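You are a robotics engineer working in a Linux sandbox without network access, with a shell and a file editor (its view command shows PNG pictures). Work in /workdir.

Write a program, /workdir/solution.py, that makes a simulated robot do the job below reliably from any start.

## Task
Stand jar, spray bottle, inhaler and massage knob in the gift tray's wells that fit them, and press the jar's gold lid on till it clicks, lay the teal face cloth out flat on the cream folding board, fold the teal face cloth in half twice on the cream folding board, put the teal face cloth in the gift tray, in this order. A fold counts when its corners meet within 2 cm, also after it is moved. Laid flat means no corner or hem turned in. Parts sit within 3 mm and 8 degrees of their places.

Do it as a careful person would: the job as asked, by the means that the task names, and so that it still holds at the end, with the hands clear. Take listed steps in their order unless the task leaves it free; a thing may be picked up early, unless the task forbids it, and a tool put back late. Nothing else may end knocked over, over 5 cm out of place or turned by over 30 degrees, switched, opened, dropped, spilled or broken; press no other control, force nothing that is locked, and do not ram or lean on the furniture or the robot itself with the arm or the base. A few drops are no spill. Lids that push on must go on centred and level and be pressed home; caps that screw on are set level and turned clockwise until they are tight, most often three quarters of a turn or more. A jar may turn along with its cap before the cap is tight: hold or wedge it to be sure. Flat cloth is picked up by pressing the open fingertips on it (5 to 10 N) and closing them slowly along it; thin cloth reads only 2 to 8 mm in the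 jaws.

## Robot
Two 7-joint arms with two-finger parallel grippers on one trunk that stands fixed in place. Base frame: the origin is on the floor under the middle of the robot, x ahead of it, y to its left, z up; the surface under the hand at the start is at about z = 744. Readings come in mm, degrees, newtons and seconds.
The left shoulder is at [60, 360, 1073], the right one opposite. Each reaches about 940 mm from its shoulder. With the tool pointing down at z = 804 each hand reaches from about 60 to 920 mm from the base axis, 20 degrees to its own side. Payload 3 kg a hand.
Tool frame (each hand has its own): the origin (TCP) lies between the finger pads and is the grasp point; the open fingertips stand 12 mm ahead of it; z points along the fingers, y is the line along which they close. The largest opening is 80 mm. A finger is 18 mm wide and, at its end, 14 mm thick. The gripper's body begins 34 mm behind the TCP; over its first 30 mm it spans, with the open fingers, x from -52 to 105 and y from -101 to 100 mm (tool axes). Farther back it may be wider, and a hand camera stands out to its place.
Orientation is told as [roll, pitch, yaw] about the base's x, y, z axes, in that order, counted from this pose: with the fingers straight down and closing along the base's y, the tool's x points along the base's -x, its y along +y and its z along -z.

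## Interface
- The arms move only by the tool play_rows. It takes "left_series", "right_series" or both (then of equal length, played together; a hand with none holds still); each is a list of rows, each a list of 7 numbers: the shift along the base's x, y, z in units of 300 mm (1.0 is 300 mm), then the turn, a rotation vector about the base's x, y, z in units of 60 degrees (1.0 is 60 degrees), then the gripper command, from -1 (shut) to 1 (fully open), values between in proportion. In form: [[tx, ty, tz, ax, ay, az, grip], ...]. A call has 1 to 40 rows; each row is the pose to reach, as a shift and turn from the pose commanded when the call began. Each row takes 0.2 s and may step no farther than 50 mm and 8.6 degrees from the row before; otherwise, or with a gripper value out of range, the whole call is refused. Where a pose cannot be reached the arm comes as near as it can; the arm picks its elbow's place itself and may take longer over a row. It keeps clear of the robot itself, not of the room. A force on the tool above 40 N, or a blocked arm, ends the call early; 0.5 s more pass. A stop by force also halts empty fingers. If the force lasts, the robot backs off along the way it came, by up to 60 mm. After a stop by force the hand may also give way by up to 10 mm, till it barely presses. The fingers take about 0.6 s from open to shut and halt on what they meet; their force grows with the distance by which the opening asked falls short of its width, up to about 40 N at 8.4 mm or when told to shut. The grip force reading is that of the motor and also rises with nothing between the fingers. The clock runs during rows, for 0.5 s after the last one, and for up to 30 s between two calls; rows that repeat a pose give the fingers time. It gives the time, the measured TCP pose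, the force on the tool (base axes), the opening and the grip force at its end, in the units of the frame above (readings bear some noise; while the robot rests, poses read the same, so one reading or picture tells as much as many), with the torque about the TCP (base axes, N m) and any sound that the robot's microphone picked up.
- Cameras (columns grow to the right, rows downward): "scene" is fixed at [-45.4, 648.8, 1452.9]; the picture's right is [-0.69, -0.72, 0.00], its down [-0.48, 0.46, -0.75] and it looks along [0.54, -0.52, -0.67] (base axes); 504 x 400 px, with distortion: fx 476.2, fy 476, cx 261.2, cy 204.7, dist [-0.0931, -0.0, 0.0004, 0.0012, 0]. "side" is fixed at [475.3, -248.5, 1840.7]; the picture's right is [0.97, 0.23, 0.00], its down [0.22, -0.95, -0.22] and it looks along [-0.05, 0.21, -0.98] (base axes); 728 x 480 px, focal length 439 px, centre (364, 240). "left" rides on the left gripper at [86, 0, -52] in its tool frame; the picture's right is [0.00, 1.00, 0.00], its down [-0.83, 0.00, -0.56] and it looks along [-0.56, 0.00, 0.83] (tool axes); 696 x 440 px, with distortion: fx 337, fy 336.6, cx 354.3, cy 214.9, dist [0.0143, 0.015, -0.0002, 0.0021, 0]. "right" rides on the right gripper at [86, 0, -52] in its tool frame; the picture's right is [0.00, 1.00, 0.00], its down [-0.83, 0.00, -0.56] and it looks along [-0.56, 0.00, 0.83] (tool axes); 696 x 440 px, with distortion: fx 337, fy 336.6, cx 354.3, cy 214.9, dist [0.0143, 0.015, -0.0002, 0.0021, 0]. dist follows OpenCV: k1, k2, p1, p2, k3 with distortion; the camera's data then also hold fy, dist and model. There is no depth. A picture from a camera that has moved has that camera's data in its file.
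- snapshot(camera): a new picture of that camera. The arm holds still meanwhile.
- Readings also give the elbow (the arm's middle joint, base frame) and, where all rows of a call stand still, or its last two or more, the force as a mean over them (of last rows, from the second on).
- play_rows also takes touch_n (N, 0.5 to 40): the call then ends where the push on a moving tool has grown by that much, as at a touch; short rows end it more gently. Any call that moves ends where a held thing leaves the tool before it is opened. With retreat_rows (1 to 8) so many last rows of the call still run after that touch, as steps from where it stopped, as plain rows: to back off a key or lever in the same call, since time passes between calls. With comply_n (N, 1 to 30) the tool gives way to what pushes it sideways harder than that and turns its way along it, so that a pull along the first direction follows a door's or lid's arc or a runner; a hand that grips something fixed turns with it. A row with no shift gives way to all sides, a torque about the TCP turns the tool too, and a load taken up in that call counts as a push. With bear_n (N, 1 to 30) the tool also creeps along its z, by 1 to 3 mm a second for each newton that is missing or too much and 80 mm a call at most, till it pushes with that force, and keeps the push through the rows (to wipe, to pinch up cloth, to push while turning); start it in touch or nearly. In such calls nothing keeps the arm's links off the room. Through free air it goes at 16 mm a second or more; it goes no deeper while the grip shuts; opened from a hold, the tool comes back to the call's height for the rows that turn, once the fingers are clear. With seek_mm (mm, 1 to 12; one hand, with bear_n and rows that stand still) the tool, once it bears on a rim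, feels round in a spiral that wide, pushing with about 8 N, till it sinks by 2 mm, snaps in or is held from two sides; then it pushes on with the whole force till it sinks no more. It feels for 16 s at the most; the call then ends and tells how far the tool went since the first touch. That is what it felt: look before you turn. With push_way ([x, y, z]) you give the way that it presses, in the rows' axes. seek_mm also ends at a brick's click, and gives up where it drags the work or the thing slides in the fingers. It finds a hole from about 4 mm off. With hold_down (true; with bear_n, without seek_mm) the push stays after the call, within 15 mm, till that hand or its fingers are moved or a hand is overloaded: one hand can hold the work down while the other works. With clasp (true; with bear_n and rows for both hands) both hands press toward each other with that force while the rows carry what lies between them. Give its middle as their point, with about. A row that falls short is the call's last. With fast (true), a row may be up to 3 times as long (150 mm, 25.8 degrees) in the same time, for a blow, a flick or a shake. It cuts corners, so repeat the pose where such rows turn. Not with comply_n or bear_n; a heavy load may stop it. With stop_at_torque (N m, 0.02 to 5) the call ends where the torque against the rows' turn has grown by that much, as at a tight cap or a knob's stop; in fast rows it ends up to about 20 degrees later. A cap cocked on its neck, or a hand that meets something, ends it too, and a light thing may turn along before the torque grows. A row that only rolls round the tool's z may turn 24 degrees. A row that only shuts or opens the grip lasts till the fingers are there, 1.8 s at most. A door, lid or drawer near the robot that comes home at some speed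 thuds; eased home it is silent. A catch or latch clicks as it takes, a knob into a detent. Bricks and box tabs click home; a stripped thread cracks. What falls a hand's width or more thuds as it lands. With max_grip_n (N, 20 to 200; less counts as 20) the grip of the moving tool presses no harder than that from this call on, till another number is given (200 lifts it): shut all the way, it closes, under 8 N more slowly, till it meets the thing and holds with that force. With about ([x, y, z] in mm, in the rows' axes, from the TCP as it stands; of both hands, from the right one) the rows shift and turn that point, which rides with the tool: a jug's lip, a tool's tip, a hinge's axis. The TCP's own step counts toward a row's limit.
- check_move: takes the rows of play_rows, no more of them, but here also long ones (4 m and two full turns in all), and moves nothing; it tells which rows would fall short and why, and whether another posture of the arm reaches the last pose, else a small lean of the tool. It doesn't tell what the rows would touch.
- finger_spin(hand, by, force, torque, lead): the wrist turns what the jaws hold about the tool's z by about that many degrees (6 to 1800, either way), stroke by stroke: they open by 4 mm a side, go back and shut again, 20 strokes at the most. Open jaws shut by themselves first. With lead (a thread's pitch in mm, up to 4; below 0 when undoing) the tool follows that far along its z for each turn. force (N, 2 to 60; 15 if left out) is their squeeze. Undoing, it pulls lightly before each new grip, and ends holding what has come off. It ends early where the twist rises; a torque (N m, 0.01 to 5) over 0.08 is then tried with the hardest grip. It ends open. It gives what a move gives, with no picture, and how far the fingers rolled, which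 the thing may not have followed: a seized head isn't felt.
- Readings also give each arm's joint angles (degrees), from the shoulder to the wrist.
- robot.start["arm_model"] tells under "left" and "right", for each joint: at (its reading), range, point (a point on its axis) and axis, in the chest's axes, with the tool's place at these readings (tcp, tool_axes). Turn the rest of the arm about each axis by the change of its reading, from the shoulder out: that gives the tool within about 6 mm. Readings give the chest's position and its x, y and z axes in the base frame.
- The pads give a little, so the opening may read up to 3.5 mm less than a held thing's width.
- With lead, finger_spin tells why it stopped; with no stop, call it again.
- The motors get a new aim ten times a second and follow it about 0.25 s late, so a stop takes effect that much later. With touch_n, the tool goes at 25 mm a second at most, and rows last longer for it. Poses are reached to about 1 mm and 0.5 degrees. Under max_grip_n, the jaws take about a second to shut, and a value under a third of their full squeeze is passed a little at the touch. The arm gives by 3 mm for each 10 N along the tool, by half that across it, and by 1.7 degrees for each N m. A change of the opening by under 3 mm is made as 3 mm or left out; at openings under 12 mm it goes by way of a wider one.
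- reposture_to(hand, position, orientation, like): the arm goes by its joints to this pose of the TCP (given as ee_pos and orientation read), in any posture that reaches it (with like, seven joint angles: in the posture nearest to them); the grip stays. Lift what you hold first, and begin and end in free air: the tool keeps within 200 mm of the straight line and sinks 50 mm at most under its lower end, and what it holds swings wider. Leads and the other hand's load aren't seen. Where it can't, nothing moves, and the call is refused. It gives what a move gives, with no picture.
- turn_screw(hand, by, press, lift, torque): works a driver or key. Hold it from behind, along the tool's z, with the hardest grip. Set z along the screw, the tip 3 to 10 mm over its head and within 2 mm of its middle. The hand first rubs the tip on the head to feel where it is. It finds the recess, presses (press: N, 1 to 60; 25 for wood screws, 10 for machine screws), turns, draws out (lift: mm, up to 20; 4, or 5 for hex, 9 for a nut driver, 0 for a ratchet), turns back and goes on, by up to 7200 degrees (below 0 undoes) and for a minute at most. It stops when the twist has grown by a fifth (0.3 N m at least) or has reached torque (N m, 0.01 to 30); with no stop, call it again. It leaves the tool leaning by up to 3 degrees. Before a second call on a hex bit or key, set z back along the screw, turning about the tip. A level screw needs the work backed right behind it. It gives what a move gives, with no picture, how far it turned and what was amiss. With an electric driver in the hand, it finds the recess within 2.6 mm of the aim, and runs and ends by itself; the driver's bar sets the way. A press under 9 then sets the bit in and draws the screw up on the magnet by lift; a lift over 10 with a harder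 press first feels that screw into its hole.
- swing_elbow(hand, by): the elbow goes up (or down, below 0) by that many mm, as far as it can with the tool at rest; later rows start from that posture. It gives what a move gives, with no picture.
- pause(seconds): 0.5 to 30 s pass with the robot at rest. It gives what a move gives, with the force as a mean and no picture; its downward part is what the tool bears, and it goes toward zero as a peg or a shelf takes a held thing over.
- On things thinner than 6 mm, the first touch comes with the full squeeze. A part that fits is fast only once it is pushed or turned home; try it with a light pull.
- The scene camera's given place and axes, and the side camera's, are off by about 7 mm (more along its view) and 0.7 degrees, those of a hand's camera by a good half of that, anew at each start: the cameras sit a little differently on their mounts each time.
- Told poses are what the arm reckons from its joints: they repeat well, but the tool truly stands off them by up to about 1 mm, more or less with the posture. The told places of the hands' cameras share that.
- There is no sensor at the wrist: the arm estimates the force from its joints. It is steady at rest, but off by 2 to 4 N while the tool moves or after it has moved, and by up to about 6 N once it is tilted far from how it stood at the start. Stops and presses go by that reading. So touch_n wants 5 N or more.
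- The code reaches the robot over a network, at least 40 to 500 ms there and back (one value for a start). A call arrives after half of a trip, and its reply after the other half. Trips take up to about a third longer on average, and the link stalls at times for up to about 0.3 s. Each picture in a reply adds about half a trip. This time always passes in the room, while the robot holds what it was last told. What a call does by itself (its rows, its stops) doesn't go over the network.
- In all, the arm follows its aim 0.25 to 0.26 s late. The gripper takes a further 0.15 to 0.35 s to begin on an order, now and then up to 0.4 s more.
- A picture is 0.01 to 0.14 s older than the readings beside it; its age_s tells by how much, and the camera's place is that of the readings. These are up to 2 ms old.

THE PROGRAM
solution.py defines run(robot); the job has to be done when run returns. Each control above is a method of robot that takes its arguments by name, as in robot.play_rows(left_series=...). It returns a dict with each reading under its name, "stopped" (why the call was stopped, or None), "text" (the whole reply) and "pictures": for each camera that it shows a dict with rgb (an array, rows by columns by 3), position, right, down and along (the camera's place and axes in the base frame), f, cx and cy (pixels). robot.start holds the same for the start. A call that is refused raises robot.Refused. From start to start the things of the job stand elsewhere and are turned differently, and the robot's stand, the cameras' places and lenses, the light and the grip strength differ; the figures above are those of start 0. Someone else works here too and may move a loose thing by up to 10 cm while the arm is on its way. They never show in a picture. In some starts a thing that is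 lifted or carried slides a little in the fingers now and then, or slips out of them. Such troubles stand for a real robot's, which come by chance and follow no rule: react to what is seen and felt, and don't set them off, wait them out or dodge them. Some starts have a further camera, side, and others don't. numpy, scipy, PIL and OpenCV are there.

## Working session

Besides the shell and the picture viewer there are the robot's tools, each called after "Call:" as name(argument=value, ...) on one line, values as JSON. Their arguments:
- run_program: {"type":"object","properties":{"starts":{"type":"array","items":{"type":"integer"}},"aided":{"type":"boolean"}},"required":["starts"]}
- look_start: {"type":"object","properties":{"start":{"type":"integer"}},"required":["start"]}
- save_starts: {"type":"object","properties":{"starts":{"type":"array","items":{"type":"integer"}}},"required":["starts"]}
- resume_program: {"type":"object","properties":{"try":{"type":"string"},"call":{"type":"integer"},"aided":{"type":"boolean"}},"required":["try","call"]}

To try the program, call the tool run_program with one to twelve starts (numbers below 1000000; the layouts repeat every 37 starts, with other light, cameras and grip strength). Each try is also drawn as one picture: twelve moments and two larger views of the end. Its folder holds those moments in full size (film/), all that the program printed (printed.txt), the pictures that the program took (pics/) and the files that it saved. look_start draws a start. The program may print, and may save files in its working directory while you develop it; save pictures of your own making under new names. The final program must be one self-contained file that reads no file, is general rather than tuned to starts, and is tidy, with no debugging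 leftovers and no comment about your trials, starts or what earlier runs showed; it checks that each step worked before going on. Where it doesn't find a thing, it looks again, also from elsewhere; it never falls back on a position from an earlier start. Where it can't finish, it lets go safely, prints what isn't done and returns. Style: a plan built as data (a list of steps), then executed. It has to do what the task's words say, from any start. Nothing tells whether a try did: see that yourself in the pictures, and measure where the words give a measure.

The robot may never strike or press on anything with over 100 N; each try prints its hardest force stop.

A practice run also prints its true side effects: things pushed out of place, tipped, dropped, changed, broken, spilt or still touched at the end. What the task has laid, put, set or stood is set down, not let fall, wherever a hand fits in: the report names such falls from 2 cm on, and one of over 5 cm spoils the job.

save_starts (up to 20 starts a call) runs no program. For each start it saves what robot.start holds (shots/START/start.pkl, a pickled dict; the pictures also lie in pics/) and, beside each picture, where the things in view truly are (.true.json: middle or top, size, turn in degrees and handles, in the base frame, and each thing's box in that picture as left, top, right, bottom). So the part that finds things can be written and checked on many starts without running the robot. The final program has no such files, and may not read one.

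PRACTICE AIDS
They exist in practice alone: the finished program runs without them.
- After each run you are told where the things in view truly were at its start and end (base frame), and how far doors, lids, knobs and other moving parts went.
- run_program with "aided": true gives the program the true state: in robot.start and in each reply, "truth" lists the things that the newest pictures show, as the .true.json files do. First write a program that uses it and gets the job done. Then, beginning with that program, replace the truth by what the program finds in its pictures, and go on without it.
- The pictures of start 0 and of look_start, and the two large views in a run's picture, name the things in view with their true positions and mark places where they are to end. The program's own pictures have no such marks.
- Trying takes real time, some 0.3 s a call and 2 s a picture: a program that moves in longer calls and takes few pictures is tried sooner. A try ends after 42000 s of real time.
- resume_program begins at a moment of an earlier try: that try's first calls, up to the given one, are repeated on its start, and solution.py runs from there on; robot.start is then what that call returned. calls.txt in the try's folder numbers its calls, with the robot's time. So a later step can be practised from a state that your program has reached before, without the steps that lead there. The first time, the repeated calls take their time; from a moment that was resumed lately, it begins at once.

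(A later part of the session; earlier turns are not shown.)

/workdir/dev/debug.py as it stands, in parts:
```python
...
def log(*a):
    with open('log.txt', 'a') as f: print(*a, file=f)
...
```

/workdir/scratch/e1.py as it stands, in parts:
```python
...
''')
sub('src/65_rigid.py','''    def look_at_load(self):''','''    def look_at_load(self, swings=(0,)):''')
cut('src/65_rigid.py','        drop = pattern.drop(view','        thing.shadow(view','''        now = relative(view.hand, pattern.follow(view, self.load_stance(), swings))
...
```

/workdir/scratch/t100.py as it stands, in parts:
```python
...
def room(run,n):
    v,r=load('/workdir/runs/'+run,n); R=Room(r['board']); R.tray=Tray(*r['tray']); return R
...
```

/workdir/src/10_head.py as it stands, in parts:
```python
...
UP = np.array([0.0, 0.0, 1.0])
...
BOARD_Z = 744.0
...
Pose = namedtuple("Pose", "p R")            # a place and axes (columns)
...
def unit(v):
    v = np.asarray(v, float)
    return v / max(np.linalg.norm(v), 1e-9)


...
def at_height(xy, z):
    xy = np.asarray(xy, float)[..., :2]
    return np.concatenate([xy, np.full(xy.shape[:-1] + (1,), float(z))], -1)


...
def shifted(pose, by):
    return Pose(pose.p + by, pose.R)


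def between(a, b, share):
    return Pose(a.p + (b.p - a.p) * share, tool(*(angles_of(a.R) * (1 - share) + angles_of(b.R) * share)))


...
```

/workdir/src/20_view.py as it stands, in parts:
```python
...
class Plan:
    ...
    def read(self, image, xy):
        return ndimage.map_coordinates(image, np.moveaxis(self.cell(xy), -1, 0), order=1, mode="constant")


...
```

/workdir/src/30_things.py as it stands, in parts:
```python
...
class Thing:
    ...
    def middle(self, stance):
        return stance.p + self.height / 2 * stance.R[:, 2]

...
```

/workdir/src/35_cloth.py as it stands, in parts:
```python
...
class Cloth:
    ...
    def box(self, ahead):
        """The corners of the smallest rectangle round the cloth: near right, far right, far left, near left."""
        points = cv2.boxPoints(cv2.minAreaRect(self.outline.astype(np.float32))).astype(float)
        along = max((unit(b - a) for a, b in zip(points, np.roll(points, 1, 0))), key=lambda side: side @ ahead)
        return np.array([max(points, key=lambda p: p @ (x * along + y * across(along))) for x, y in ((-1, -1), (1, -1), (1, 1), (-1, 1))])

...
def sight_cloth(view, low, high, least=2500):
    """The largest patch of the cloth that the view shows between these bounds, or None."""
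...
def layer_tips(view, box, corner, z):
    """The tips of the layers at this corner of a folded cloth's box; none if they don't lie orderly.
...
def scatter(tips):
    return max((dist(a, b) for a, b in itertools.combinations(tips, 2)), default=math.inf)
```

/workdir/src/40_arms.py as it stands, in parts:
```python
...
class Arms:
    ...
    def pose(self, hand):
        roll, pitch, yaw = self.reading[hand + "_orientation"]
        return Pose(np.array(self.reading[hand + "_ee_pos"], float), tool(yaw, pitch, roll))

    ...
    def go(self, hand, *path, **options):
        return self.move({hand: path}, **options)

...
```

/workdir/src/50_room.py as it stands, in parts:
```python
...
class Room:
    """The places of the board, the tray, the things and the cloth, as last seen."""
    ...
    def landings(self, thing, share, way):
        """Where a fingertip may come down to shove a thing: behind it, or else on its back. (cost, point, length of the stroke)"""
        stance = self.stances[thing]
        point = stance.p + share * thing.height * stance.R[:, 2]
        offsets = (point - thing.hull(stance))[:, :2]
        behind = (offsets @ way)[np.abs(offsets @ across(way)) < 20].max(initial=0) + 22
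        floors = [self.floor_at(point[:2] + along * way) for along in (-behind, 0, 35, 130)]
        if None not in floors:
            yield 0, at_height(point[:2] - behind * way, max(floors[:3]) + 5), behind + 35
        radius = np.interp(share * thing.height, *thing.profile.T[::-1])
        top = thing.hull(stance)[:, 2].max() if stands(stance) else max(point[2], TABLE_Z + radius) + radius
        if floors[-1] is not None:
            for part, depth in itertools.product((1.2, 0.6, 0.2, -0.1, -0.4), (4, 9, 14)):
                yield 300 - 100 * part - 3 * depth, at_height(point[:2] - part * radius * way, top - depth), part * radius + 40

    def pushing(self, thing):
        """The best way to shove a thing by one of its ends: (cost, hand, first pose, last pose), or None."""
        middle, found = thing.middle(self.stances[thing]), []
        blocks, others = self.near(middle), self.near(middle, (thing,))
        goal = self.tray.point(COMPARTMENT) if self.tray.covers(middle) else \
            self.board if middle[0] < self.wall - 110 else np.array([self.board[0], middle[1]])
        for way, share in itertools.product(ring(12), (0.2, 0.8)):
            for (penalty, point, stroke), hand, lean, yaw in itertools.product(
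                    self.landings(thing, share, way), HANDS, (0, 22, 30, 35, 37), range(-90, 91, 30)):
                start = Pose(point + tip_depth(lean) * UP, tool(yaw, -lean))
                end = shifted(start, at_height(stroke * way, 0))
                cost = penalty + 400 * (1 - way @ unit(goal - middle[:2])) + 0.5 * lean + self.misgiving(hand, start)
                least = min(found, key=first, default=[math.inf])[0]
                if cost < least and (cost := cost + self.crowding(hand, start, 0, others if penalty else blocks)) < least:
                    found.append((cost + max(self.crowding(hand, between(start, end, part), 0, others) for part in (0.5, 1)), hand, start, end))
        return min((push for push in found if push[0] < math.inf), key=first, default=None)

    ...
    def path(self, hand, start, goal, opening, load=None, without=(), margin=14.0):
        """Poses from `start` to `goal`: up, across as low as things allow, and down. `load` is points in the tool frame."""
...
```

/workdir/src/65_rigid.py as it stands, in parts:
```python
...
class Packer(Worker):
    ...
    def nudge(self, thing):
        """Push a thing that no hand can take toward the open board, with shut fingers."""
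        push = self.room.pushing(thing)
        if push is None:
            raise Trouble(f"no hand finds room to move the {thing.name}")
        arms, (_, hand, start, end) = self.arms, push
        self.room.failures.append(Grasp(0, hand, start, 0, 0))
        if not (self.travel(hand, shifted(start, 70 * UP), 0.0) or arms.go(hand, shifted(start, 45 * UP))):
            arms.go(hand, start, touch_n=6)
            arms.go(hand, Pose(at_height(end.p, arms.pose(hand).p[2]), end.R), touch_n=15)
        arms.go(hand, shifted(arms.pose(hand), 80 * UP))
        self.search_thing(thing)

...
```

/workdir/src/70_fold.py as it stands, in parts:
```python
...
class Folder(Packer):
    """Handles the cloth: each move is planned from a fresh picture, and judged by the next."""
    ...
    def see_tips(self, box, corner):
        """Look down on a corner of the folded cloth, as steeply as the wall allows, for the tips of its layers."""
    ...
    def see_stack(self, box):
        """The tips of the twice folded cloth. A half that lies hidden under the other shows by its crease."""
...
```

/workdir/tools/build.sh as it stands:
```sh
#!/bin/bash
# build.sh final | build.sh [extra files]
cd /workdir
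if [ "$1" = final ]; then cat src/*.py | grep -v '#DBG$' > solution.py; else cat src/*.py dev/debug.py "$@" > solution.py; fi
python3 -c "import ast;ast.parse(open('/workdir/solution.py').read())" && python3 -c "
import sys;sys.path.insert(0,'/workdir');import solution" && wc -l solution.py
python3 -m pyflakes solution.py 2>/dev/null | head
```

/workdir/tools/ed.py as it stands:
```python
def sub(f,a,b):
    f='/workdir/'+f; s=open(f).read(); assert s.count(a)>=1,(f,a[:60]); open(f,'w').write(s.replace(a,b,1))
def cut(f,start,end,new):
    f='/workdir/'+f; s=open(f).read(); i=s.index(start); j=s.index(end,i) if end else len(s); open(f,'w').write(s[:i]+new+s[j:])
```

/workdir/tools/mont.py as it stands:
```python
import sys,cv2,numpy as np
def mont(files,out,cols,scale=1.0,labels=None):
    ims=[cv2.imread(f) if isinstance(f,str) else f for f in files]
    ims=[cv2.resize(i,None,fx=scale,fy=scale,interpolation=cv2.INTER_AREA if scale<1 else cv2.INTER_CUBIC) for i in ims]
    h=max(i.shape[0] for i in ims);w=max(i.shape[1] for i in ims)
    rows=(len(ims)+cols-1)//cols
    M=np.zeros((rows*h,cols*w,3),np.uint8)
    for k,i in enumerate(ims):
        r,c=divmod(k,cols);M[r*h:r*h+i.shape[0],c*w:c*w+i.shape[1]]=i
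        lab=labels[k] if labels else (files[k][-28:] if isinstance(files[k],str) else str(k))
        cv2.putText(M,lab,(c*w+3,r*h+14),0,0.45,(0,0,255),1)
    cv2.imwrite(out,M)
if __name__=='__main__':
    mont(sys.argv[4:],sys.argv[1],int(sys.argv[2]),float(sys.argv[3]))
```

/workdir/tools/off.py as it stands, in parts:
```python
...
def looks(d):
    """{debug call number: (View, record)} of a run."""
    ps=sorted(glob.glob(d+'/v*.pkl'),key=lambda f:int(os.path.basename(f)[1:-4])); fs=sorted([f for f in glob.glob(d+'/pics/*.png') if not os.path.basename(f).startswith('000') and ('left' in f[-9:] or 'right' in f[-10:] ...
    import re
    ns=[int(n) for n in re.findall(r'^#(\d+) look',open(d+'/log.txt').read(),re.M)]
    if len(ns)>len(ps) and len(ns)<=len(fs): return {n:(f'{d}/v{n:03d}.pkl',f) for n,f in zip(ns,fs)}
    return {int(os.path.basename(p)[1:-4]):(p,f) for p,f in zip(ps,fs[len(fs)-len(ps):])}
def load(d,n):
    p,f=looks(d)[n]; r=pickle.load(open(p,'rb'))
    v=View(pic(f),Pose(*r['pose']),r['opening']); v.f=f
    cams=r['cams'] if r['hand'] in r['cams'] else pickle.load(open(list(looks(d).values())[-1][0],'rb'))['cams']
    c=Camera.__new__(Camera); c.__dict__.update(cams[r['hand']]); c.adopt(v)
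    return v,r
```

```bash
cd /workdir && grep -v "^#.* look\|^[<>] \(search\|examine\|carry\)" runs/045_start127/log.txt | sed 's/ J\[[^]]*\]//' | cut -c1-150 | awk '/> set_down/,0' | head -80; python3 - <<'E'
import sys; sys.path.insert(0,'tools')
from ed import *
f='src/65_rigid.py'
sub(f,'''            arms.go(hand, Pose(at_height(end.p, arms.pose(hand).p[2]), end.R), touch_n=15)
''','''            sunk = max(arms.pose(hand).p[2] - start.p[2] - 6, 0) * UP
            arms.go(hand, *(shifted(between(start, end, share), sunk) for share in (0.25, 1)), touch_n=20, ease=False)
''')
E
tools/build.sh dev/resume2.py
```

```text
> set_down [392.2 204.2 744. ]
#81 [271.5 +37s] 24  L [416.0, 189.8, 795.3] [-0.1, 45.3, -29.7] w28.0 g34.0 F[1.2, -0.9, 2.4] 
inhand spray bottle [ 0. -0. -0.] 0.0
#83 [272.4 +5s] 1  L [415.8, 190.0, 774.2] [-0.1, 45.4, -30.1] w28.0 g34.1 F[1.4, 0.9, 2.9] 
#84 [273.7 +6s] 1 {'touch_n': 6} L [415.9, 190.4, 767.0] [0.1, 45.4, -29.7] w28.0 g34.5 F[1.4, -0.8, 1.1] stopped in row 1 (left hand): the force on t
#85 [274.7 +5s] 1  L [415.8, 190.3, 767.2] [0.1, 45.4, -29.7] w42.0 g0.0 F[1.4, -0.7, 1.4] 
#86 [276.1 +5s] 4  L [415.5, 190.5, 864.5] [0.2, 45.0, -29.7] w42.0 g0.1 F[2.0, 0.4, 1.2] 
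#87 [277.1 +3s] 2  L [415.9, 190.4, 887.7] [0.2, 45.1, -29.7] w42.0 g0.1 F[0.3, -1.1, 1.5] 
#88 [279.4 +7s] 9  L [426.6, 203.9, 959.6] [0.1, 22.1, 0.3] w80.0 g0.0 F[1.0, 0.6, 1.1] 
> untwist left P[426.2 204.2 959.6]
#89 [281.0 +4s] 5  L [426.7, 203.7, 999.5] [0.0, 22.1, 0.2] w80.0 g0.0 F[1.4, -0.6, 2.1] 
#90 [284.0 +8s] 0 {'hand': 'left', 'position': [426.17035688302377, 204.16894254048208, 1000.0], 'orientation': [0, 0, 0.0], 'like': [23.0531403313665
< untwist None
#91 [285.9 +5s] 7  L [425.9, 203.7, 960.2] [-0.1, 22.2, -0.1] w80.0 g0.1 F[1.3, 1.4, 1.6] 
#93 [291.2 +13s] 11  L [378.5, 185.1, 933.0] [-0.1, 2.2, 54.8] w80.0 g0.1 F[0.8, 0.0, 1.0] 
examine 2.632029949198274 [391.7 204.4 758.8] 86.99861200807298 150.71503946883155
< set_down None
> next_transfer spray bottle
< next_transfer (spray bottle, [392.2 204.2 744. ], G(117,left,[-29. -12.],w20/36))
> take spray bottle G(117,left,[-29. -12.],w20/36)
#95 [297.0 +14s] 16  L [381.3, 210.8, 819.4] [-0.1, -12.3, -29.0] w35.6 g0.1 F[0.5, -0.9, 1.2] 
#97 [298.4 +4s] 2  L [379.6, 211.1, 793.1] [0.1, -11.9, -29.5] w35.6 g0.0 F[2.1, 0.4, 1.8] 
#98 [300.3 +6s] 2 {'touch_n': 9} L [379.8, 210.5, 760.0] [0.1, -11.9, -29.1] w35.6 g0.0 F[2.1, -0.3, 0.6] 
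#99 [301.5 +4s] 1  L [379.7, 210.5, 760.0] [0.1, -11.9, -29.0] w19.0 g34.0 F[2.3, -0.4, 0.8] 
< take True
> set_down [392.2 204.2 744. ]
#101 [303.2 +7s] 18  L [380.1, 210.0, 785.8] [0.1, -7.1, -28.4] w0.0 g26.6 F[1.1, 1.3, -0.6] stopped in row 2 (left hand): the held thing left the too
#102 [304.4 +3s] 1  L [380.2, 209.5, 786.0] [0.1, -7.1, -28.4] w32.0 g0.1 F[0.7, -0.4, -1.3] 
#103 [305.9 +5s] 3  L [379.7, 209.5, 839.5] [0.0, -7.1, -28.5] w32.0 g0.1 F[1.5, 0.8, 1.2] 
#104 [306.9 +3s] 2  L [380.1, 210.0, 875.0] [0.0, -7.1, -28.4] w32.0 g0.1 F[0.8, 1.6, -0.3] 
#105 [308.9 +7s] 7  L [458.5, 186.1, 960.9] [0.1, 22.0, 0.0] w80.0 g0.1 F[1.3, 0.3, 1.1] 
#107 [314.6 +18s] 11  L [381.8, 221.9, 933.3] [0.1, 2.2, -55.0] w80.0 g0.0 F[1.2, 1.8, -0.1] 
examine 2.5491684238802685 [396.2 202.7 758.7] 87.67538705492811 145.41083591812003
< set_down None
> next_transfer spray bottle
< next_transfer (spray bottle, [392.2 204.2 744. ], G(116,left,[-35. -12.],w20/36))
> take spray bottle G(116,left,[-35. -12.],w20/36)
#109 [319.0 +11s] 9  L [385.7, 209.7, 818.7] [-0.1, -11.9, -34.7] w36.2 g0.1 F[2.7, -0.2, 0.6] 
#111 [320.3 +4s] 2  L [385.3, 210.5, 793.9] [0.2, -12.4, -34.8] w36.2 g0.1 F[2.0, 1.0, -0.3] 
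#112 [322.2 +6s] 2 {'touch_n': 9} L [384.8, 211.8, 760.3] [0.0, -11.9, -34.2] w36.2 g0.0 F[1.0, 1.2, -0.3] 
#113 [323.4 +5s] 1  L [384.8, 211.9, 760.2] [0.0, -11.9, -34.2] w18.8 g34.3 F[0.9, 1.1, -0.2] 
< take True
> set_down [392.2 204.2 744. ]
#115 [328.2 +28s] 19  L [393.6, 203.4, 820.6] [-1.3, 75.6, -21.2] w18.8 g34.5 F[-0.1, -0.9, 4.3] 
inhand spray bottle [-0. -0.  0.] 0.0
#117 [329.4 +6s] 2  L [392.0, 204.1, 799.8] [0.7, 76.0, -20.3] w18.8 g33.9 F[1.4, -2.2, 3.2] 
#118 [330.5 +6s] 1 {'touch_n': 6} L [392.5, 204.1, 797.0] [0.8, 75.8, -20.2] w18.8 g33.4 F[0.2, -1.5, 5.9] stopped in row 1 (left hand): the force on 
#119 [331.6 +5s] 1  L [392.5, 204.1, 797.0] [0.9, 75.9, -20.2] w31.8 g0.1 F[0.1, -1.8, 5.1] 
#120 [332.8 +3s] 3  L [392.9, 204.1, 864.0] [0.9, 75.8, -20.1] w31.8 g0.1 F[1.2, -2.3, 5.3] 
< set_down None
> next_transfer spray bottle
< next_transfer (spray bottle, None, G(16,right,[ 60. -32.],w20/36))
> take spray bottle G(16,right,[ 60. -32.],w20/36)
#121 [334.1 +3s] 1  L [392.4, 204.3, 883.0] [0.9, 75.8, -20.1] w31.8 g0.0 F[0.7, -0.9, 4.3] 
#122 [337.3 +7s] 13  L [330.2, 559.5, 1100.0] [0.1, 0.3, -0.3] w80.0 g0.1 F[1.1, -1.5, 1.1] 
#123 [342.1 +9s] 20  R [392.0, 204.2, 867.5] [-0.1, -31.9, 59.8] w36.4 g0.0 F[0.7, -0.5, 0.8] 
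#125 [343.4 +2s] 2  R [393.0, 203.4, 841.7] [-0.1, -31.9, 60.3] w36.4 g0.0 F[-0.8, 0.0, 1.0] 
#126 [345.7 +5s] 3 {'touch_n': 9} R [393.5, 204.7, 799.1] [0.1, -32.2, 60.2] w36.4 g0.0 F[0.6, 0.6, -1.3] 
#127 [346.9 +3s] 1  R [393.4, 203.3, 799.8] [0.1, -32.3, 59.7] w18.8 g33.8 F[0.0, 0.2, 0.5] 
< take True
> put_in_well
#129 [350.3 +15s] 13  R [671.3, 16.6, 868.4] [0.0, -32.0, 40.2] w18.8 g34.5 F[-0.1, -0.5, 0.0] 
inhand spray bottle [ 0.  0. -0.] 0.0
> note_tray View spray bottle
< note_tray True
> feel_in [671.8  16.9 760.2] 16.20
#131 [351.7 +5s] 3  R [671.4, 15.2, 821.1] [-0.1, -32.7, 40.3] w18.8 g34.0 F[0.5, 0.0, -0.5] 
#132 [353.5 +9s] 2 {'touch_n': 6} R [671.0, 15.5, 799.6] [0.0, -32.3, 40.4] w18.8 g34.3 F[-0.4, 0.0, 0.2] stopped in row 2 (right hand): the force on 
depth [ 0.1  0.1 -0.2]
< feel_in True
#133 [354.5 +3s] 1  R [671.0, 15.4, 799.5] [0.0, -32.3, 40.4] w31.8 g0.1 F[-0.6, -0.2, -0.1] 
#134 [355.7 +3s] 3  R [670.4, 15.4, 863.8] [0.0, -32.3, 40.4] w31.8 g0.1 F[0.7, -0.3, -0.9] 
< put_in_well None
> accept spray bottle
home spray bottle [-0.2 -0.1  0. ] 0.93 0.93 False
#136 [356.7 +2s] 1  R [670.4, 15.2, 876.0] [0.0, -32.3, 40.4] w31.8 g0.0 F[0.0, 0.6, -0.2] 
#137 [359.5 +5s] 11  R [644.4, 17.0, 928.8] [0.1, 2.2, -0.1] w80.0 g0.0 F[-0.1, -1.0, -1.1] 
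home spray bottle [ 0.1 -1.1  0. ] 0.94 0.83 False
< accept True
< pack True
2423 solution.py
```

Call:
resume_program(try="044_start127", call=45, aided=true)

```text
start 127: the program ran to its end; ended at 304 s after 109 calls; force stops 0; side effects: none; picture: runs/046_start127/film.png
truly, at the start (base frame, mm): brown gift tray middle [573.0, 6.0, 755.0], turned -93.0 degrees; green balm jar middle [636.0, 685.0, 759.0], turned 16.0 degrees; sealed spray bottle middle [638.0, 775.0, 779.0], turned -116.0 degrees; white inhaler stick middle [587.0, 623.0, 773.0], turned -24.0 degrees; wooden massage knob middle [483.0, 560.0, 769.0], turned 67.0 degrees; gold lid middle [655.0, 594.0, 748.0], turned 138.0 degrees; teal face cloth middle [374.0, 666.0, 764.0], its own corners [[455.0, 710.0, 743.0], [388.0, 606.0, 743.0], [336.0, 548.0, 754.0], [437.0, 765.0, 743.0]], 24% lying open; cream folding board top [522.0, 325.0, 744.0], turned -90.0 degrees; gift tray top [541.0, 8.0, 744.0], turned -93.0 degrees; blue spray box middle [375.0, -235.0, 781.0], turned 0.0 degrees; purple roll-on box middle [379.0, -303.0, 781.0], turned 0.0 degrees
truly, at the end (base frame, mm): brown gift tray middle [573.0, 5.0, 755.0], turned -93.0 degrees; green balm jar middle [674.0, 69.0, 763.0], turned -22.0 degrees; sealed spray bottle middle [672.0, 16.0, 783.0], turned -84.0 degrees; white inhaler stick middle [587.0, 623.0, 773.0], turned -24.0 degrees; wooden massage knob middle [483.0, 560.0, 769.0], turned 67.0 degrees; gold lid middle [654.0, 581.0, 748.0], turned 134.0 degrees; teal face cloth middle [374.0, 666.0, 764.0], its own corners [[455.0, 710.0, 743.0], [388.0, 606.0, 743.0], [336.0, 548.0, 754.0], [437.0, 765.0, 743.0]], 24% lying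 open; cream folding board top [522.0, 325.0, 744.0], turned -90.0 degrees; gift tray top [541.0, 7.0, 744.0], turned -93.0 degrees; red inhaler box middle [379.0, -439.0, 781.0], turned 0.0 degrees; yellow balm box middle [375.0, -371.0, 781.0], turned 0.0 degrees; purple roll-on box middle [379.0, -303.0, 781.0], turned 0.0 degrees; small brown order carton left bottom flap middle [323.0, -590.0, 748.0], turned to 0.0 degrees (shut 90.0, open 0.0); small brown order carton left wall middle [410.0, -590.0, 748.0], turned to 2.0 degrees (shut 90.0, open 0.0); small brown order carton front bottom flap middle [319.0, -615.0, 742.0], turned to 0.0 degrees (shut 90.0, open 0.0); small brown order carton middle [410.0, -615.0, 742.0], turned -90.0 degrees
truly, parts that move: small brown order carton left bottom flap turns from 90 (shut) to 0 (open) degrees: 0 at the start, 0 to 0 on the way, 0 at the end; small brown order carton left wall turns from 90 (shut) to 0 (open) degrees: 2 at the start, 2 to 2 on the way, 2 at the end; small brown order carton front bottom flap turns from 90 (shut) to 0 (open) degrees: 0 at the start, 0 to 0 on the way, 0 at the end; small brown order carton left top flap turns from 90 (shut) to 0 (open) degrees: 0 at the start, 0 to 0 on the way, 0 at the end; small brown order carton front top flap turns from 90 (shut) to 0 (open) degrees: 0 at the start, 0 to 0 on the way, 0 at the end
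```

```bash
cd /workdir && grep  "^examine\|^> nudge\|touch_n\|^> take" runs/046_start127/log.txt | sed 's/ J\[[^]]*\]//' | cut -c1-130 | head -32
```

```text
examine 2.5150433997093593 [726.2 645.7 762. ] 103.51118482479355 -60.20692494134658
> nudge spray bottle
#7 [87.8 +6s] 3 {'touch_n': 6} L [723.8, 665.3, 787.9] [-0.3, -36.9, 0.3] w0.0 g26.8 F[0.5, -0.4, 1.9] 
#8 [90.4 +7s] 2 {'touch_n': 20} L [675.1, 665.2, 788.7] [0.3, -37.0, -0.6] w0.0 g26.9 F[1.2, -0.4, 0.7] 
examine 2.5314767998861436 [733.  649.3 753.2] 84.24288456188553 -77.30816157683945
> nudge spray bottle
#17 [114.9 +9s] 3 {'touch_n': 6} L [722.2, 672.5, 784.9] [-0.3, -35.3, -0.2] w0.0 g26.5 F[1.9, 1.1, 1.5] stopped in row 3 (left ha
#18 [116.8 +8s] 1 {'touch_n': 20} L [688.0, 671.6, 780.8] [0.6, -35.0, -0.1] w0.0 g26.5 F[1.3, 0.0, 1.1] 
examine 2.537125632664406 [722.3 646.2 753.6] 96.65486403893361 -70.26702954617086
> nudge spray bottle
#27 [138.2 +10s] 3 {'touch_n': 6} L [712.9, 668.4, 785.1] [0.3, -30.0, 0.1] w0.0 g27.0 F[1.3, 0.1, -0.2] stopped in row 3 (left ha
#28 [140.3 +6s] 1 {'touch_n': 20} L [674.1, 667.8, 778.6] [-0.1, -30.0, -0.1] w0.0 g26.3 F[1.0, -0.4, 0.2] 
examine 2.5644328040128466 [707.6 645.3 754.8] 87.4560282299759 -85.9342496035125
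> nudge spray bottle
#37 [163.1 +9s] 3 {'touch_n': 6} L [700.7, 668.8, 782.7] [0.2, -22.2, -0.3] w0.0 g26.2 F[1.0, -0.2, 1.0] stopped in row 3 (left ha
#38 [165.1 +7s] 1 {'touch_n': 20} L [664.7, 668.3, 776.8] [0.2, -21.7, -0.3] w0.0 g26.7 F[1.6, 1.5, -0.6] 
examine 2.5534407958495375 [707.3 646.2 755.6] 87.58881360980143 -86.5836766057254
> nudge spray bottle
#47 [187.1 +7s] 3 {'touch_n': 6} L [704.5, 670.2, 784.4] [0.0, -21.8, -0.1] w0.0 g26.8 F[0.6, -0.1, 0.5] stopped in row 3 (left ha
#48 [189.2 +6s] 1 {'touch_n': 20} L [666.4, 669.2, 780.6] [0.0, -22.3, -0.1] w0.0 g26.2 F[1.5, 1.7, -0.4] 
examine 2.5903077242146555 [708.1 646.3 754.5] 88.19811323146055 -86.36913554293564
> nudge spray bottle
#57 [212.7 +5s] 3 {'touch_n': 6} L [722.7, 660.8, 775.7] [-0.2, -29.6, 0.0] w0.0 g25.0 F[1.0, 0.2, 1.2] 
#58 [215.6 +7s] 2 {'touch_n': 20} L [671.9, 689.5, 775.7] [-0.2, -30.2, 0.0] w0.0 g25.0 F[0.9, 0.2, -0.7] 
examine 2.5611121305332487 [655.4 643.4 755.7] 82.53363372031333 -67.27755575539469
> take spray bottle G(96,left,[113.  35.],w30/46)
#68 [236.5 +3s] 2 {'touch_n': 9} L [642.5, 668.4, 763.6] [-0.3, 35.0, 112.6] w46.0 g0.1 F[2.6, -0.4, 0.9] 
examine 2.4812728007087763 [590.8 440.3 759.8] 84.97925950036986 -126.08573705419785
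> take spray bottle G(109,left,[ 54. -12.],w20/36)
#82 [261.8 +7s] 2 {'touch_n': 9} L [581.8, 428.4, 760.7] [0.1, -12.2, 53.4] w36.4 g0.0 F[2.8, 0.1, 1.4] 
#88 [270.2 +4s] 1 {'touch_n': 6} L [390.4, 201.3, 799.2] [-0.6, 72.7, -29.4] w19.0 g34.4 F[-0.2, -0.8, 5.2] stopped in row 1 (left
> take spray bottle G(16,right,[ 60. -32.],w20/36)
```

Call:
resume_program(try="044_start131", call=380, aided=true)

```text
start 131: the program ran to its end; ended at 923 s after 79 calls; force stops 2, the hardest at 40 N; side effects: none; picture: runs/047_start131/film.png
truly, at the start (base frame, mm): brown gift tray middle [564.0, -310.0, 755.0], turned -93.0 degrees; green balm jar middle [614.0, 470.0, 759.0], turned 28.0 degrees; sealed spray bottle middle [583.0, 273.0, 779.0], turned -94.0 degrees; white inhaler stick middle [715.0, 318.0, 773.0], turned 95.0 degrees; wooden massage knob middle [751.0, 408.0, 769.0], turned -111.0 degrees; gold lid middle [645.0, 283.0, 748.0], turned 31.0 degrees; teal face cloth middle [480.0, 390.0, 759.0], its own corners [[589.0, 419.0, 754.0], [518.0, 335.0, 743.0], [451.0, 248.0, 747.0], [415.0, 522.0, 743.0]], 36% lying open; cream folding board top [622.0, 25.0, 744.0], turned -90.0 degrees; gift tray top [531.0, -309.0, 744.0], turned -93.0 degrees
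truly, at the end (base frame, mm): brown gift tray middle [558.0, -301.0, 755.0], turned -97.0 degrees; green balm jar middle [665.0, -243.0, 763.0], turned -46.0 degrees; sealed spray bottle middle [658.0, -295.0, 783.0], turned -85.0 degrees; white inhaler stick middle [653.0, -341.0, 777.0], turned 72.0 degrees; wooden massage knob middle [647.0, -383.0, 773.0], turned -82.0 degrees; gold lid middle [645.0, 283.0, 748.0], turned 31.0 degrees; teal face cloth middle [480.0, 390.0, 759.0], its own corners [[589.0, 419.0, 754.0], [518.0, 335.0, 743.0], [451.0, 248.0, 747.0], [415.0, 522.0, 743.0]], 36% lying open; cream folding board top [622.0, 25.0, 744.0], turned -90.0 degrees; gift tray top [526.0, -297.0, 744.0], turned -97.0 degrees; open bottle of rub middle [335.0, 636.0, 771.0], turned 51.0 degrees; open bottle of rub middle [275.0, 636.0, 771.0], turned 4.0 degrees; blue spray box middle [475.0, -535.0, 781.0], turned 0.0 degrees; open bottle of rub middle [335.0, 694.0, 771.0], turned -168.0 degrees; open bottle of rub middle [215.0, 636.0, 771.0], turned -43.0 degrees; open bottle of rub middle [275.0, 694.0, 771.0], turned 145.0 degrees; purple roll-on box middle [479.0, -603.0, 781.0], turned 0.0 degrees
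```

```bash
cd /workdir && python3 - <<'E'
import sys; sys.path.insert(0,'tools')
from ed import *
f='src/50_room.py'
sub(f,"yield 300 - 100 * part - 3 * depth,","yield 450 - 250 * part - 3 * depth,")
sub(f,"400 * (1 - way @ unit(goal - middle[:2]))","700 * (1 - way @ unit(goal - middle[:2]))")
E
grep  "^examine\|^> nudge\|touch_n\|^> take\|stopped\|depth\|inhand" runs/047_start131/log.txt | sed 's/ J\[[^]]*\]//' | cut -c1-170 | head -42; grep -c "over 40\|exceed" runs/044_start131/log.txt; grep stopped runs/044_start131/log.txt | grep -v "changed by as much" | sed 's/ J\[[^]]*\]//' | cut -c1-200;  python3 scratch/t100.py | head -17
```

```text
examine 2.663523887898466 [ 604.  -378.4  765. ] 99.67547680115837 167.25138971476295
> nudge massage knob
#22 [789.4 +6s] 3 {'touch_n': 6} R [606.4, -385.7, 798.6] [0.0, -0.2, -90.0] w0.0 g30.2 F[1.4, 0.4, 0.4] stopped in row 3 (right hand): the force on the tool changed by a
#23 [792.5 +6s] 2 {'touch_n': 20} R [552.5, -354.8, 792.8] [-0.2, 0.2, -89.5] w0.0 g30.6 F[0.7, 0.1, -0.5] 
examine 2.873920522666852 [ 604.4 -374.   767.9] 107.42327657155616 169.50786496344722
> take massage knob G(184,right,[170.  18.],w24/31)
#34 [833.1 +5s] 2 {'touch_n': 9} R [609.2, -376.3, 780.5] [-0.1, 17.8, 169.5] w30.8 g0.1 F[0.2, 1.8, -0.7] 
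inhand massage knob [ 0. -0. -0.] 0.0
#40 [842.6 +7s] 1 {'touch_n': 6} R [483.6, -102.3, 767.1] [0.4, 0.2, 30.1] w22.4 g39.3 F[0.5, 0.4, 0.0] stopped in row 1 (right hand): the force on the tool changed by as
examine 2.9734356365870407 [494.9 -96.5 762.8] 79.20148284145077 31.065221934130836
> take massage knob G(21,left,[-149.  -12.],w37/53)
#52 [879.2 +4s] 2 {'touch_n': 9} L [512.0, -84.8, 766.2] [-0.3, -12.3, -148.9] w52.8 g0.0 F[1.6, 0.3, 1.9] 
inhand massage knob [-0. -0.  0.] 0.0
#58 [887.8 +5s] 1 {'touch_n': 6} L [495.2, 25.5, 796.4] [0.4, 67.2, -69.8] w35.3 g39.3 F[4.6, -2.2, 5.1] stopped in row 1 (left hand): the force on the tool changed by as
> take massage knob G(0,right,[40.  0.],w37/53)
#66 [902.4 +4s] 2 {'touch_n': 9} R [496.6, 29.6, 793.4] [0.0, 0.0, 40.1] w52.8 g0.1 F[0.2, 1.7, -0.2] 
inhand massage knob [-0.  0.  0.] 0.0
#72 [911.8 +8s] 2 {'touch_n': 6} R [648.9, -386.0, 793.2] [-0.1, 0.0, -49.8] w35.0 g39.2 F[0.0, 0.1, 0.1] stopped in row 2 (right hand): the force on the tool changed by 
depth [ 0.2 -0.1 -0.1]
0
#55 [86.6 +8s] 2 {'touch_n': 6} R [663.9, -295.3, 798.6] [0.1, -18.0, 60.0] w19.8 g39.0 F[0.0, 1.0, 0.7] stopped in row 2 (right hand): the force on the tool passed its limit at 40 N (the readings are
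#251 [463.1 +4s] 2 {'touch_n': 6} R [664.3, -387.2, 808.3] [0.0, 0.0, -50.2] w35.3 g38.8 F[1.5, -0.3, -0.6] stopped in row 2 (right hand): the force on the tool passed its limit at 40 N (the readings 
#284 [532.0 +5s] 1 {'touch_n': 6} R [499.4, -85.1, 786.0] [0.3, 49.1, 29.6] w0.0 g26.1 F[2.8, -4.2, 0.6] stopped in row 1 (right hand): the held thing left the tool; the commanded pose is now the meas
spray bottle [737.  648.6 752.5] wall 750.0 (751, 'left', array([728.98, 671.7 , 781.  ]), array([  0., -37.,   0.]), array([-34.,   0.,   0.])) 3.8
spray bottle [733.  648.6 752.5] wall 750.0 (640, 'left', array([724.98, 671.7 , 780.99]), array([  0., -35.,   0.]), array([-34.,   0.,   0.])) 3.4
spray bottle [725.  648.6 752.5] wall 750.0 (506, 'left', array([725.98, 671.7 , 780.99]), array([  0., -35.,   0.]), array([-43.,   0.,   0.])) 2.8
spray bottle [715.  648.6 752.5] wall 750.0 (352, 'left', array([721.98, 671.7 , 780.99]), array([  0., -35.,   0.]), array([-49.,   0.,   0.])) 2.0
spray bottle [705.  648.6 752.5] wall 750.0 (174, 'left', array([716.02, 625.5 , 774.03]), array([  0., -30.,   0.]), array([-49.,   0.,   0.])) 1.0
spray bottle [695.  648.6 752.5] wall 750.0 (138, 'left', array([710.98, 671.7 , 775.89]), array([  0., -30.,   0.]), array([-58.,   0.,   0.])) 0.8
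spray bottle [685.  648.6 752.5] wall 750.0 (119, 'left', array([700.98, 671.7 , 770.5 ]), array([  0., -22.,   0.]), array([-58.,   0.,   0.])) 1.0
spray bottle [670.  648.6 752.5] wall 750.0 (116, 'left', array([685.98, 671.7 , 768.  ]), array([0., 0., 0.]), array([-58.,   0.,   0.])) 1.2
inhaler [742.  648.6 748.4] wall 750.0 None 4.5
inhaler [735.  648.6 748.4] wall 750.0 None 4.0
inhaler [728.  648.6 748.4] wall 750.0 None 4.1
inhaler [720.  648.6 748.4] wall 750.0 (574, 'left', array([719.97, 668.18, 767.69]), array([  0., -30.,   0.]), array([-41.68,   0.  ,   0.  ])) 3.5
inhaler [700.  648.6 748.4] wall 750.0 (177, 'left', array([708.37, 668.18, 767.3 ]), array([  0., -22.,   0.]), array([-50.08,   0.  ,   0.  ])) 1.4
massage knob [733.  648.6 755. ] wall 750.0 (615, 'left', array([727.12, 631.4 , 787.92]), array([  0., -37.,   0.]), array([-32.62,   0.  ,   0.  ])) 3.9
massage knob [725.  648.6 755. ] wall 750.0 (508, 'left', array([724.66, 631.4 , 787.92]), array([  0., -37.,   0.]), array([-38.15,   0.  ,   0.  ])) 3.3
massage knob [715.  648.6 755. ] wall 750.0 (372, 'left', array([727.58, 631.4 , 787.92]), array([  0., -37.,   0.]), array([-51.08,   0.  ,   0.  ])) 1.5
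Tray(middle=array([ 560.38, -304.76]), yaw=np.float64(-94.61962011154074)) [66.8  50.46]
```

```bash
cd /workdir && cat scratch/t87.py | head -50; echo ------; cat tools/even.py
```

```text
exec(open('/workdir/scratch/t80.py').read().split('for n in (16')[0])
for n in (16,11,3,7,26,1,15):
  for side in (1,-1):
    m=S._Robot(Mock()); f=S.Folder(m); f.room=S.Room(room_of(n).board); f.room.tray=S.Tray(*room_of(n).tray); f.placed=set(S.THINGS); f.side=side
    f.room.stances={t:S.upright(f.place_of(t)) for t in S.THINGS}
    tray=f.room.tray; c=tray.point(COMPARTMENT); way=min((direction(tray.yaw),-direction(tray.yaw)),key=lambda w:w[1]); ahead=side*across(way)
    box=c-28*way+np.array([(-78,-78),(78,-78),(78,78),(-78,78)])@np.array([ahead,across(ahead)]); k=1+(side>0)
    TR=[dict(name='teal face cloth',own_corners=[[*(box[k]+(-j*4,j*3)),746+3*j] for j in range(4)],lies_open=0,top_z=760)]; S._last['truth']=TR
    class C:
        def box(s,a): return box
        def pinch_near(s,e): return Pinch(e,None)
    cnt=[0]
    def see_tips(*a):
        cnt[0]+=1
        if cnt[0]>5: raise KeyboardInterrupt
        return [box[k],box[k]+0.15*(c-box[k])]
    f.cloth=C(); f.cloth.outline=box*0.7+0.3*c; f.ahead=ahead; f.see_box=lambda *a: box; f.arms.look=lambda h: None; S.sight_cloth=lambda *a: C(); f.see_tips=see_tips; f.see_tray=lambda:None; f.stowed=box
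    open('log.txt','w')
    try: print(f.even_out(),end=' ')
    except KeyboardInterrupt: pass
    print(n,side,end=' ',flush=True); os.system("grep -E '^(EVEN|> slide|EXC)' log.txt | head -3 | cut -c1-130")
------
import re,glob,sys,itertools,numpy as np
def sp(c): return max(np.linalg.norm(a[:2]-b[:2]) for a,b in itertools.combinations(c,2))
for pat in sys.argv[1:]:
  for f in sorted(glob.glob(f'/workdir/runs/{pat}*/log.txt')):
    L=open(f).read().split('\n'); c=None; hist=[]; out=[]
    for l in L:
        m=re.match(r'#(\d+) look \w+ \((\[\[.*?\]\])',l)
        if m: c=np.array(eval(m[2])); n=m[1]
        if l.startswith('tips') and c is not None: hist.append((n,c))
        if l.startswith('< fold_once'): out.append('f1'+('' if 'True' in l else '✗'))
        if l.startswith('< fold_again'): out.append(f'f2({sp(c):.0f})'+('' if 'True' in l else '✗'))
        if l.startswith('< stow'): out.append(f'st({sp(c):.0f})'+('' if 'True' in l else '✗'))
        if l.startswith('EVEN'): out.append(f'{l[5:]} #{hist[-2][0]},{hist[-1][0]}')
        if l.startswith('< even_out'): out.append(f'T{sp(c):.1f} z{c[:,2].max()-744:.0f}'+('' if 'True' in l else '✗')+'\n     ')
    print(f.split('/')[3][:3]+'.'+f.split('start')[1].split('/')[0],' '.join(out).rstrip())
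```

```bash
cd /workdir && cat > scratch/t101.py <<'E'
import sys; sys.path.insert(0,'/workdir/tools')
from off import *
def sp(c): return max(np.linalg.norm(a[:2]-b[:2]) for a,b in itertools.combinations(c,2))
rows=[]
for d in sorted(glob.glob('/workdir/runs/04[134]_*')):
    L=open(d+'/log.txt').read().split('\n'); ns=[]; LK=looks(d)
    for i,l in enumerate(L):
        m=re.match(r'#(\d+) look \w+ \((\[\[.*?\]\])',l)
        if m: ns.append((int(m[1]),np.array(eval(m[2]))))
        if l.startswith('< fold_again') and L[i-1].startswith('tips'):
            (a,_),(b,c)=ns[-2:]
            va,ra=load(d,a); vb,rb=load(d,b); room=Room(ra['board'])
            F=Folder.__new__(Folder); F.side=rb['extra']['side']; F.cloth=sight_cloth(va,room.low-90,room.high+30); box=F.cloth.box((1,0))
            F.see_tips=lambda box,corner: layer_tips(vb,box,corner,BOARD_Z+17)
            old=scatter(F.see_tips(box,1+(F.side>0))); new=scatter(F.see_stack(box))
            rows.append((old,new,sp(c))); 
            if abs(old-new)>0.1 or old>17 or sp(c)>20: print(d[14:],b,l[13:],'old %.1f new %.1f true %.1f'%rows[-1])
r=np.array(rows); print(len(r),(r[:,0]>19).sum(),(r[:,1]>19).sum(),np.median(r,0))
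E
python3 scratch/t101.py
```

```text
Traceback (most recent call last):
  File "/workdir/scratch/t101.py", line 18, in <module>
    r=np.array(rows); print(len(r),(r[:,0]>19).sum(),(r[:,1]>19).sum(),np.median(r,0))
                                    ~^^^^^
IndexError: too many indices for array: array is 1-dimensional, but 2 were indexed
```

```bash
cd /workdir && grep -B6 "^< fold_again" runs/044_start112/log.txt | cut -c1-120 | head -10; sed -i "s/and L\[i-1\].startswith('tips')/and any(x.startswith('tips') for x in L[i-3:i])/" scratch/t101.py; python3 scratch/t101.py
```

```text
 [698.3 201.9]] 2
#272 [569.1 +10s] 9  L [810.3, 198.0, 931.7] [0.0, -7.7, -0.2] w79.9 g0.0 F[-0.7, -1.9, -2.2] J[12, 44, 0, 76, -2, 53, 1
#273 look left ([[841.0, 192.0, 752.0], [854.0, 190.0, 755.0], [854.0, 187.0, 767.0], [844.0, 181.0, 748.0]], 0.27, 778.
tips 89.79992361046288 [852.6 184.8] [854.6 189.4] [858.8 188.5]
close look 7.2
< corners_meet True
< fold_again True
041_start28 262 True old 9.4 new 18.4 true 19.1
041_start28 462 False old 61.9 new 61.9 true 20.6
041_start28 568 True old 11.7 new 17.3 true 18.4
041_start38 351 False old 53.0 new 53.0 true 106.9
041_start38 462 False old 20.5 new 21.0 true 17.7
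041_start44 314 True old 18.2 new 18.2 true 10.6
041_start48 232 True old 15.0 new 15.5 true 10.8
041_start48 417 True old 7.1 new 19.1 true 14.2
041_start64 384 True old 18.3 new 18.3 true 17.9
043_start79 424 True old 17.2 new 17.2 true 16.2
043_start80 253 True old 7.2 new 10.5 true 8.1
043_start83 213 True old 10.8 new 11.9 true 8.1
043_start87 296 False old 25.0 new 25.0 true 14.4
043_start88 480 False old 23.8 new 23.8 true 22.1
043_start92 160 False old 70.7 new 70.7 true 11.2
044_start112 273 True old 6.5 new 18.7 true 13.9
044_start121 248 True old 11.0 new 15.3 true 14.6
044_start122 232 True old 12.2 new 13.2 true 12.2
43 6 7 [13.37 14.25 12.65]
```

```bash
cd /workdir && tools/build.sh && python3 scratch/t87.py 2>&1 | tail -8
```

```text
2385 solution.py
False 1 1 > slide [[ 577.1 -339.1]
EVEN 0 [-8.   7.9] -8.0 M 20 u 15.9 v 11.7
False 1 -1 > slide [[ 735.8 -185.8]
EVEN 0 [-8.   7.9] -8.0 M 20 u 15.9 v 11.7
False 15 1 > slide [[ 569.  -266.4]
EVEN 0 [-8.   7.9] -8.0 M 20 u 15.9 v 11.7
False 15 -1 > slide [[ 749.7 -139.9]
EVEN 0 [-8.   7.9] -8.0 M 20 u 15.9 v 11.7
```

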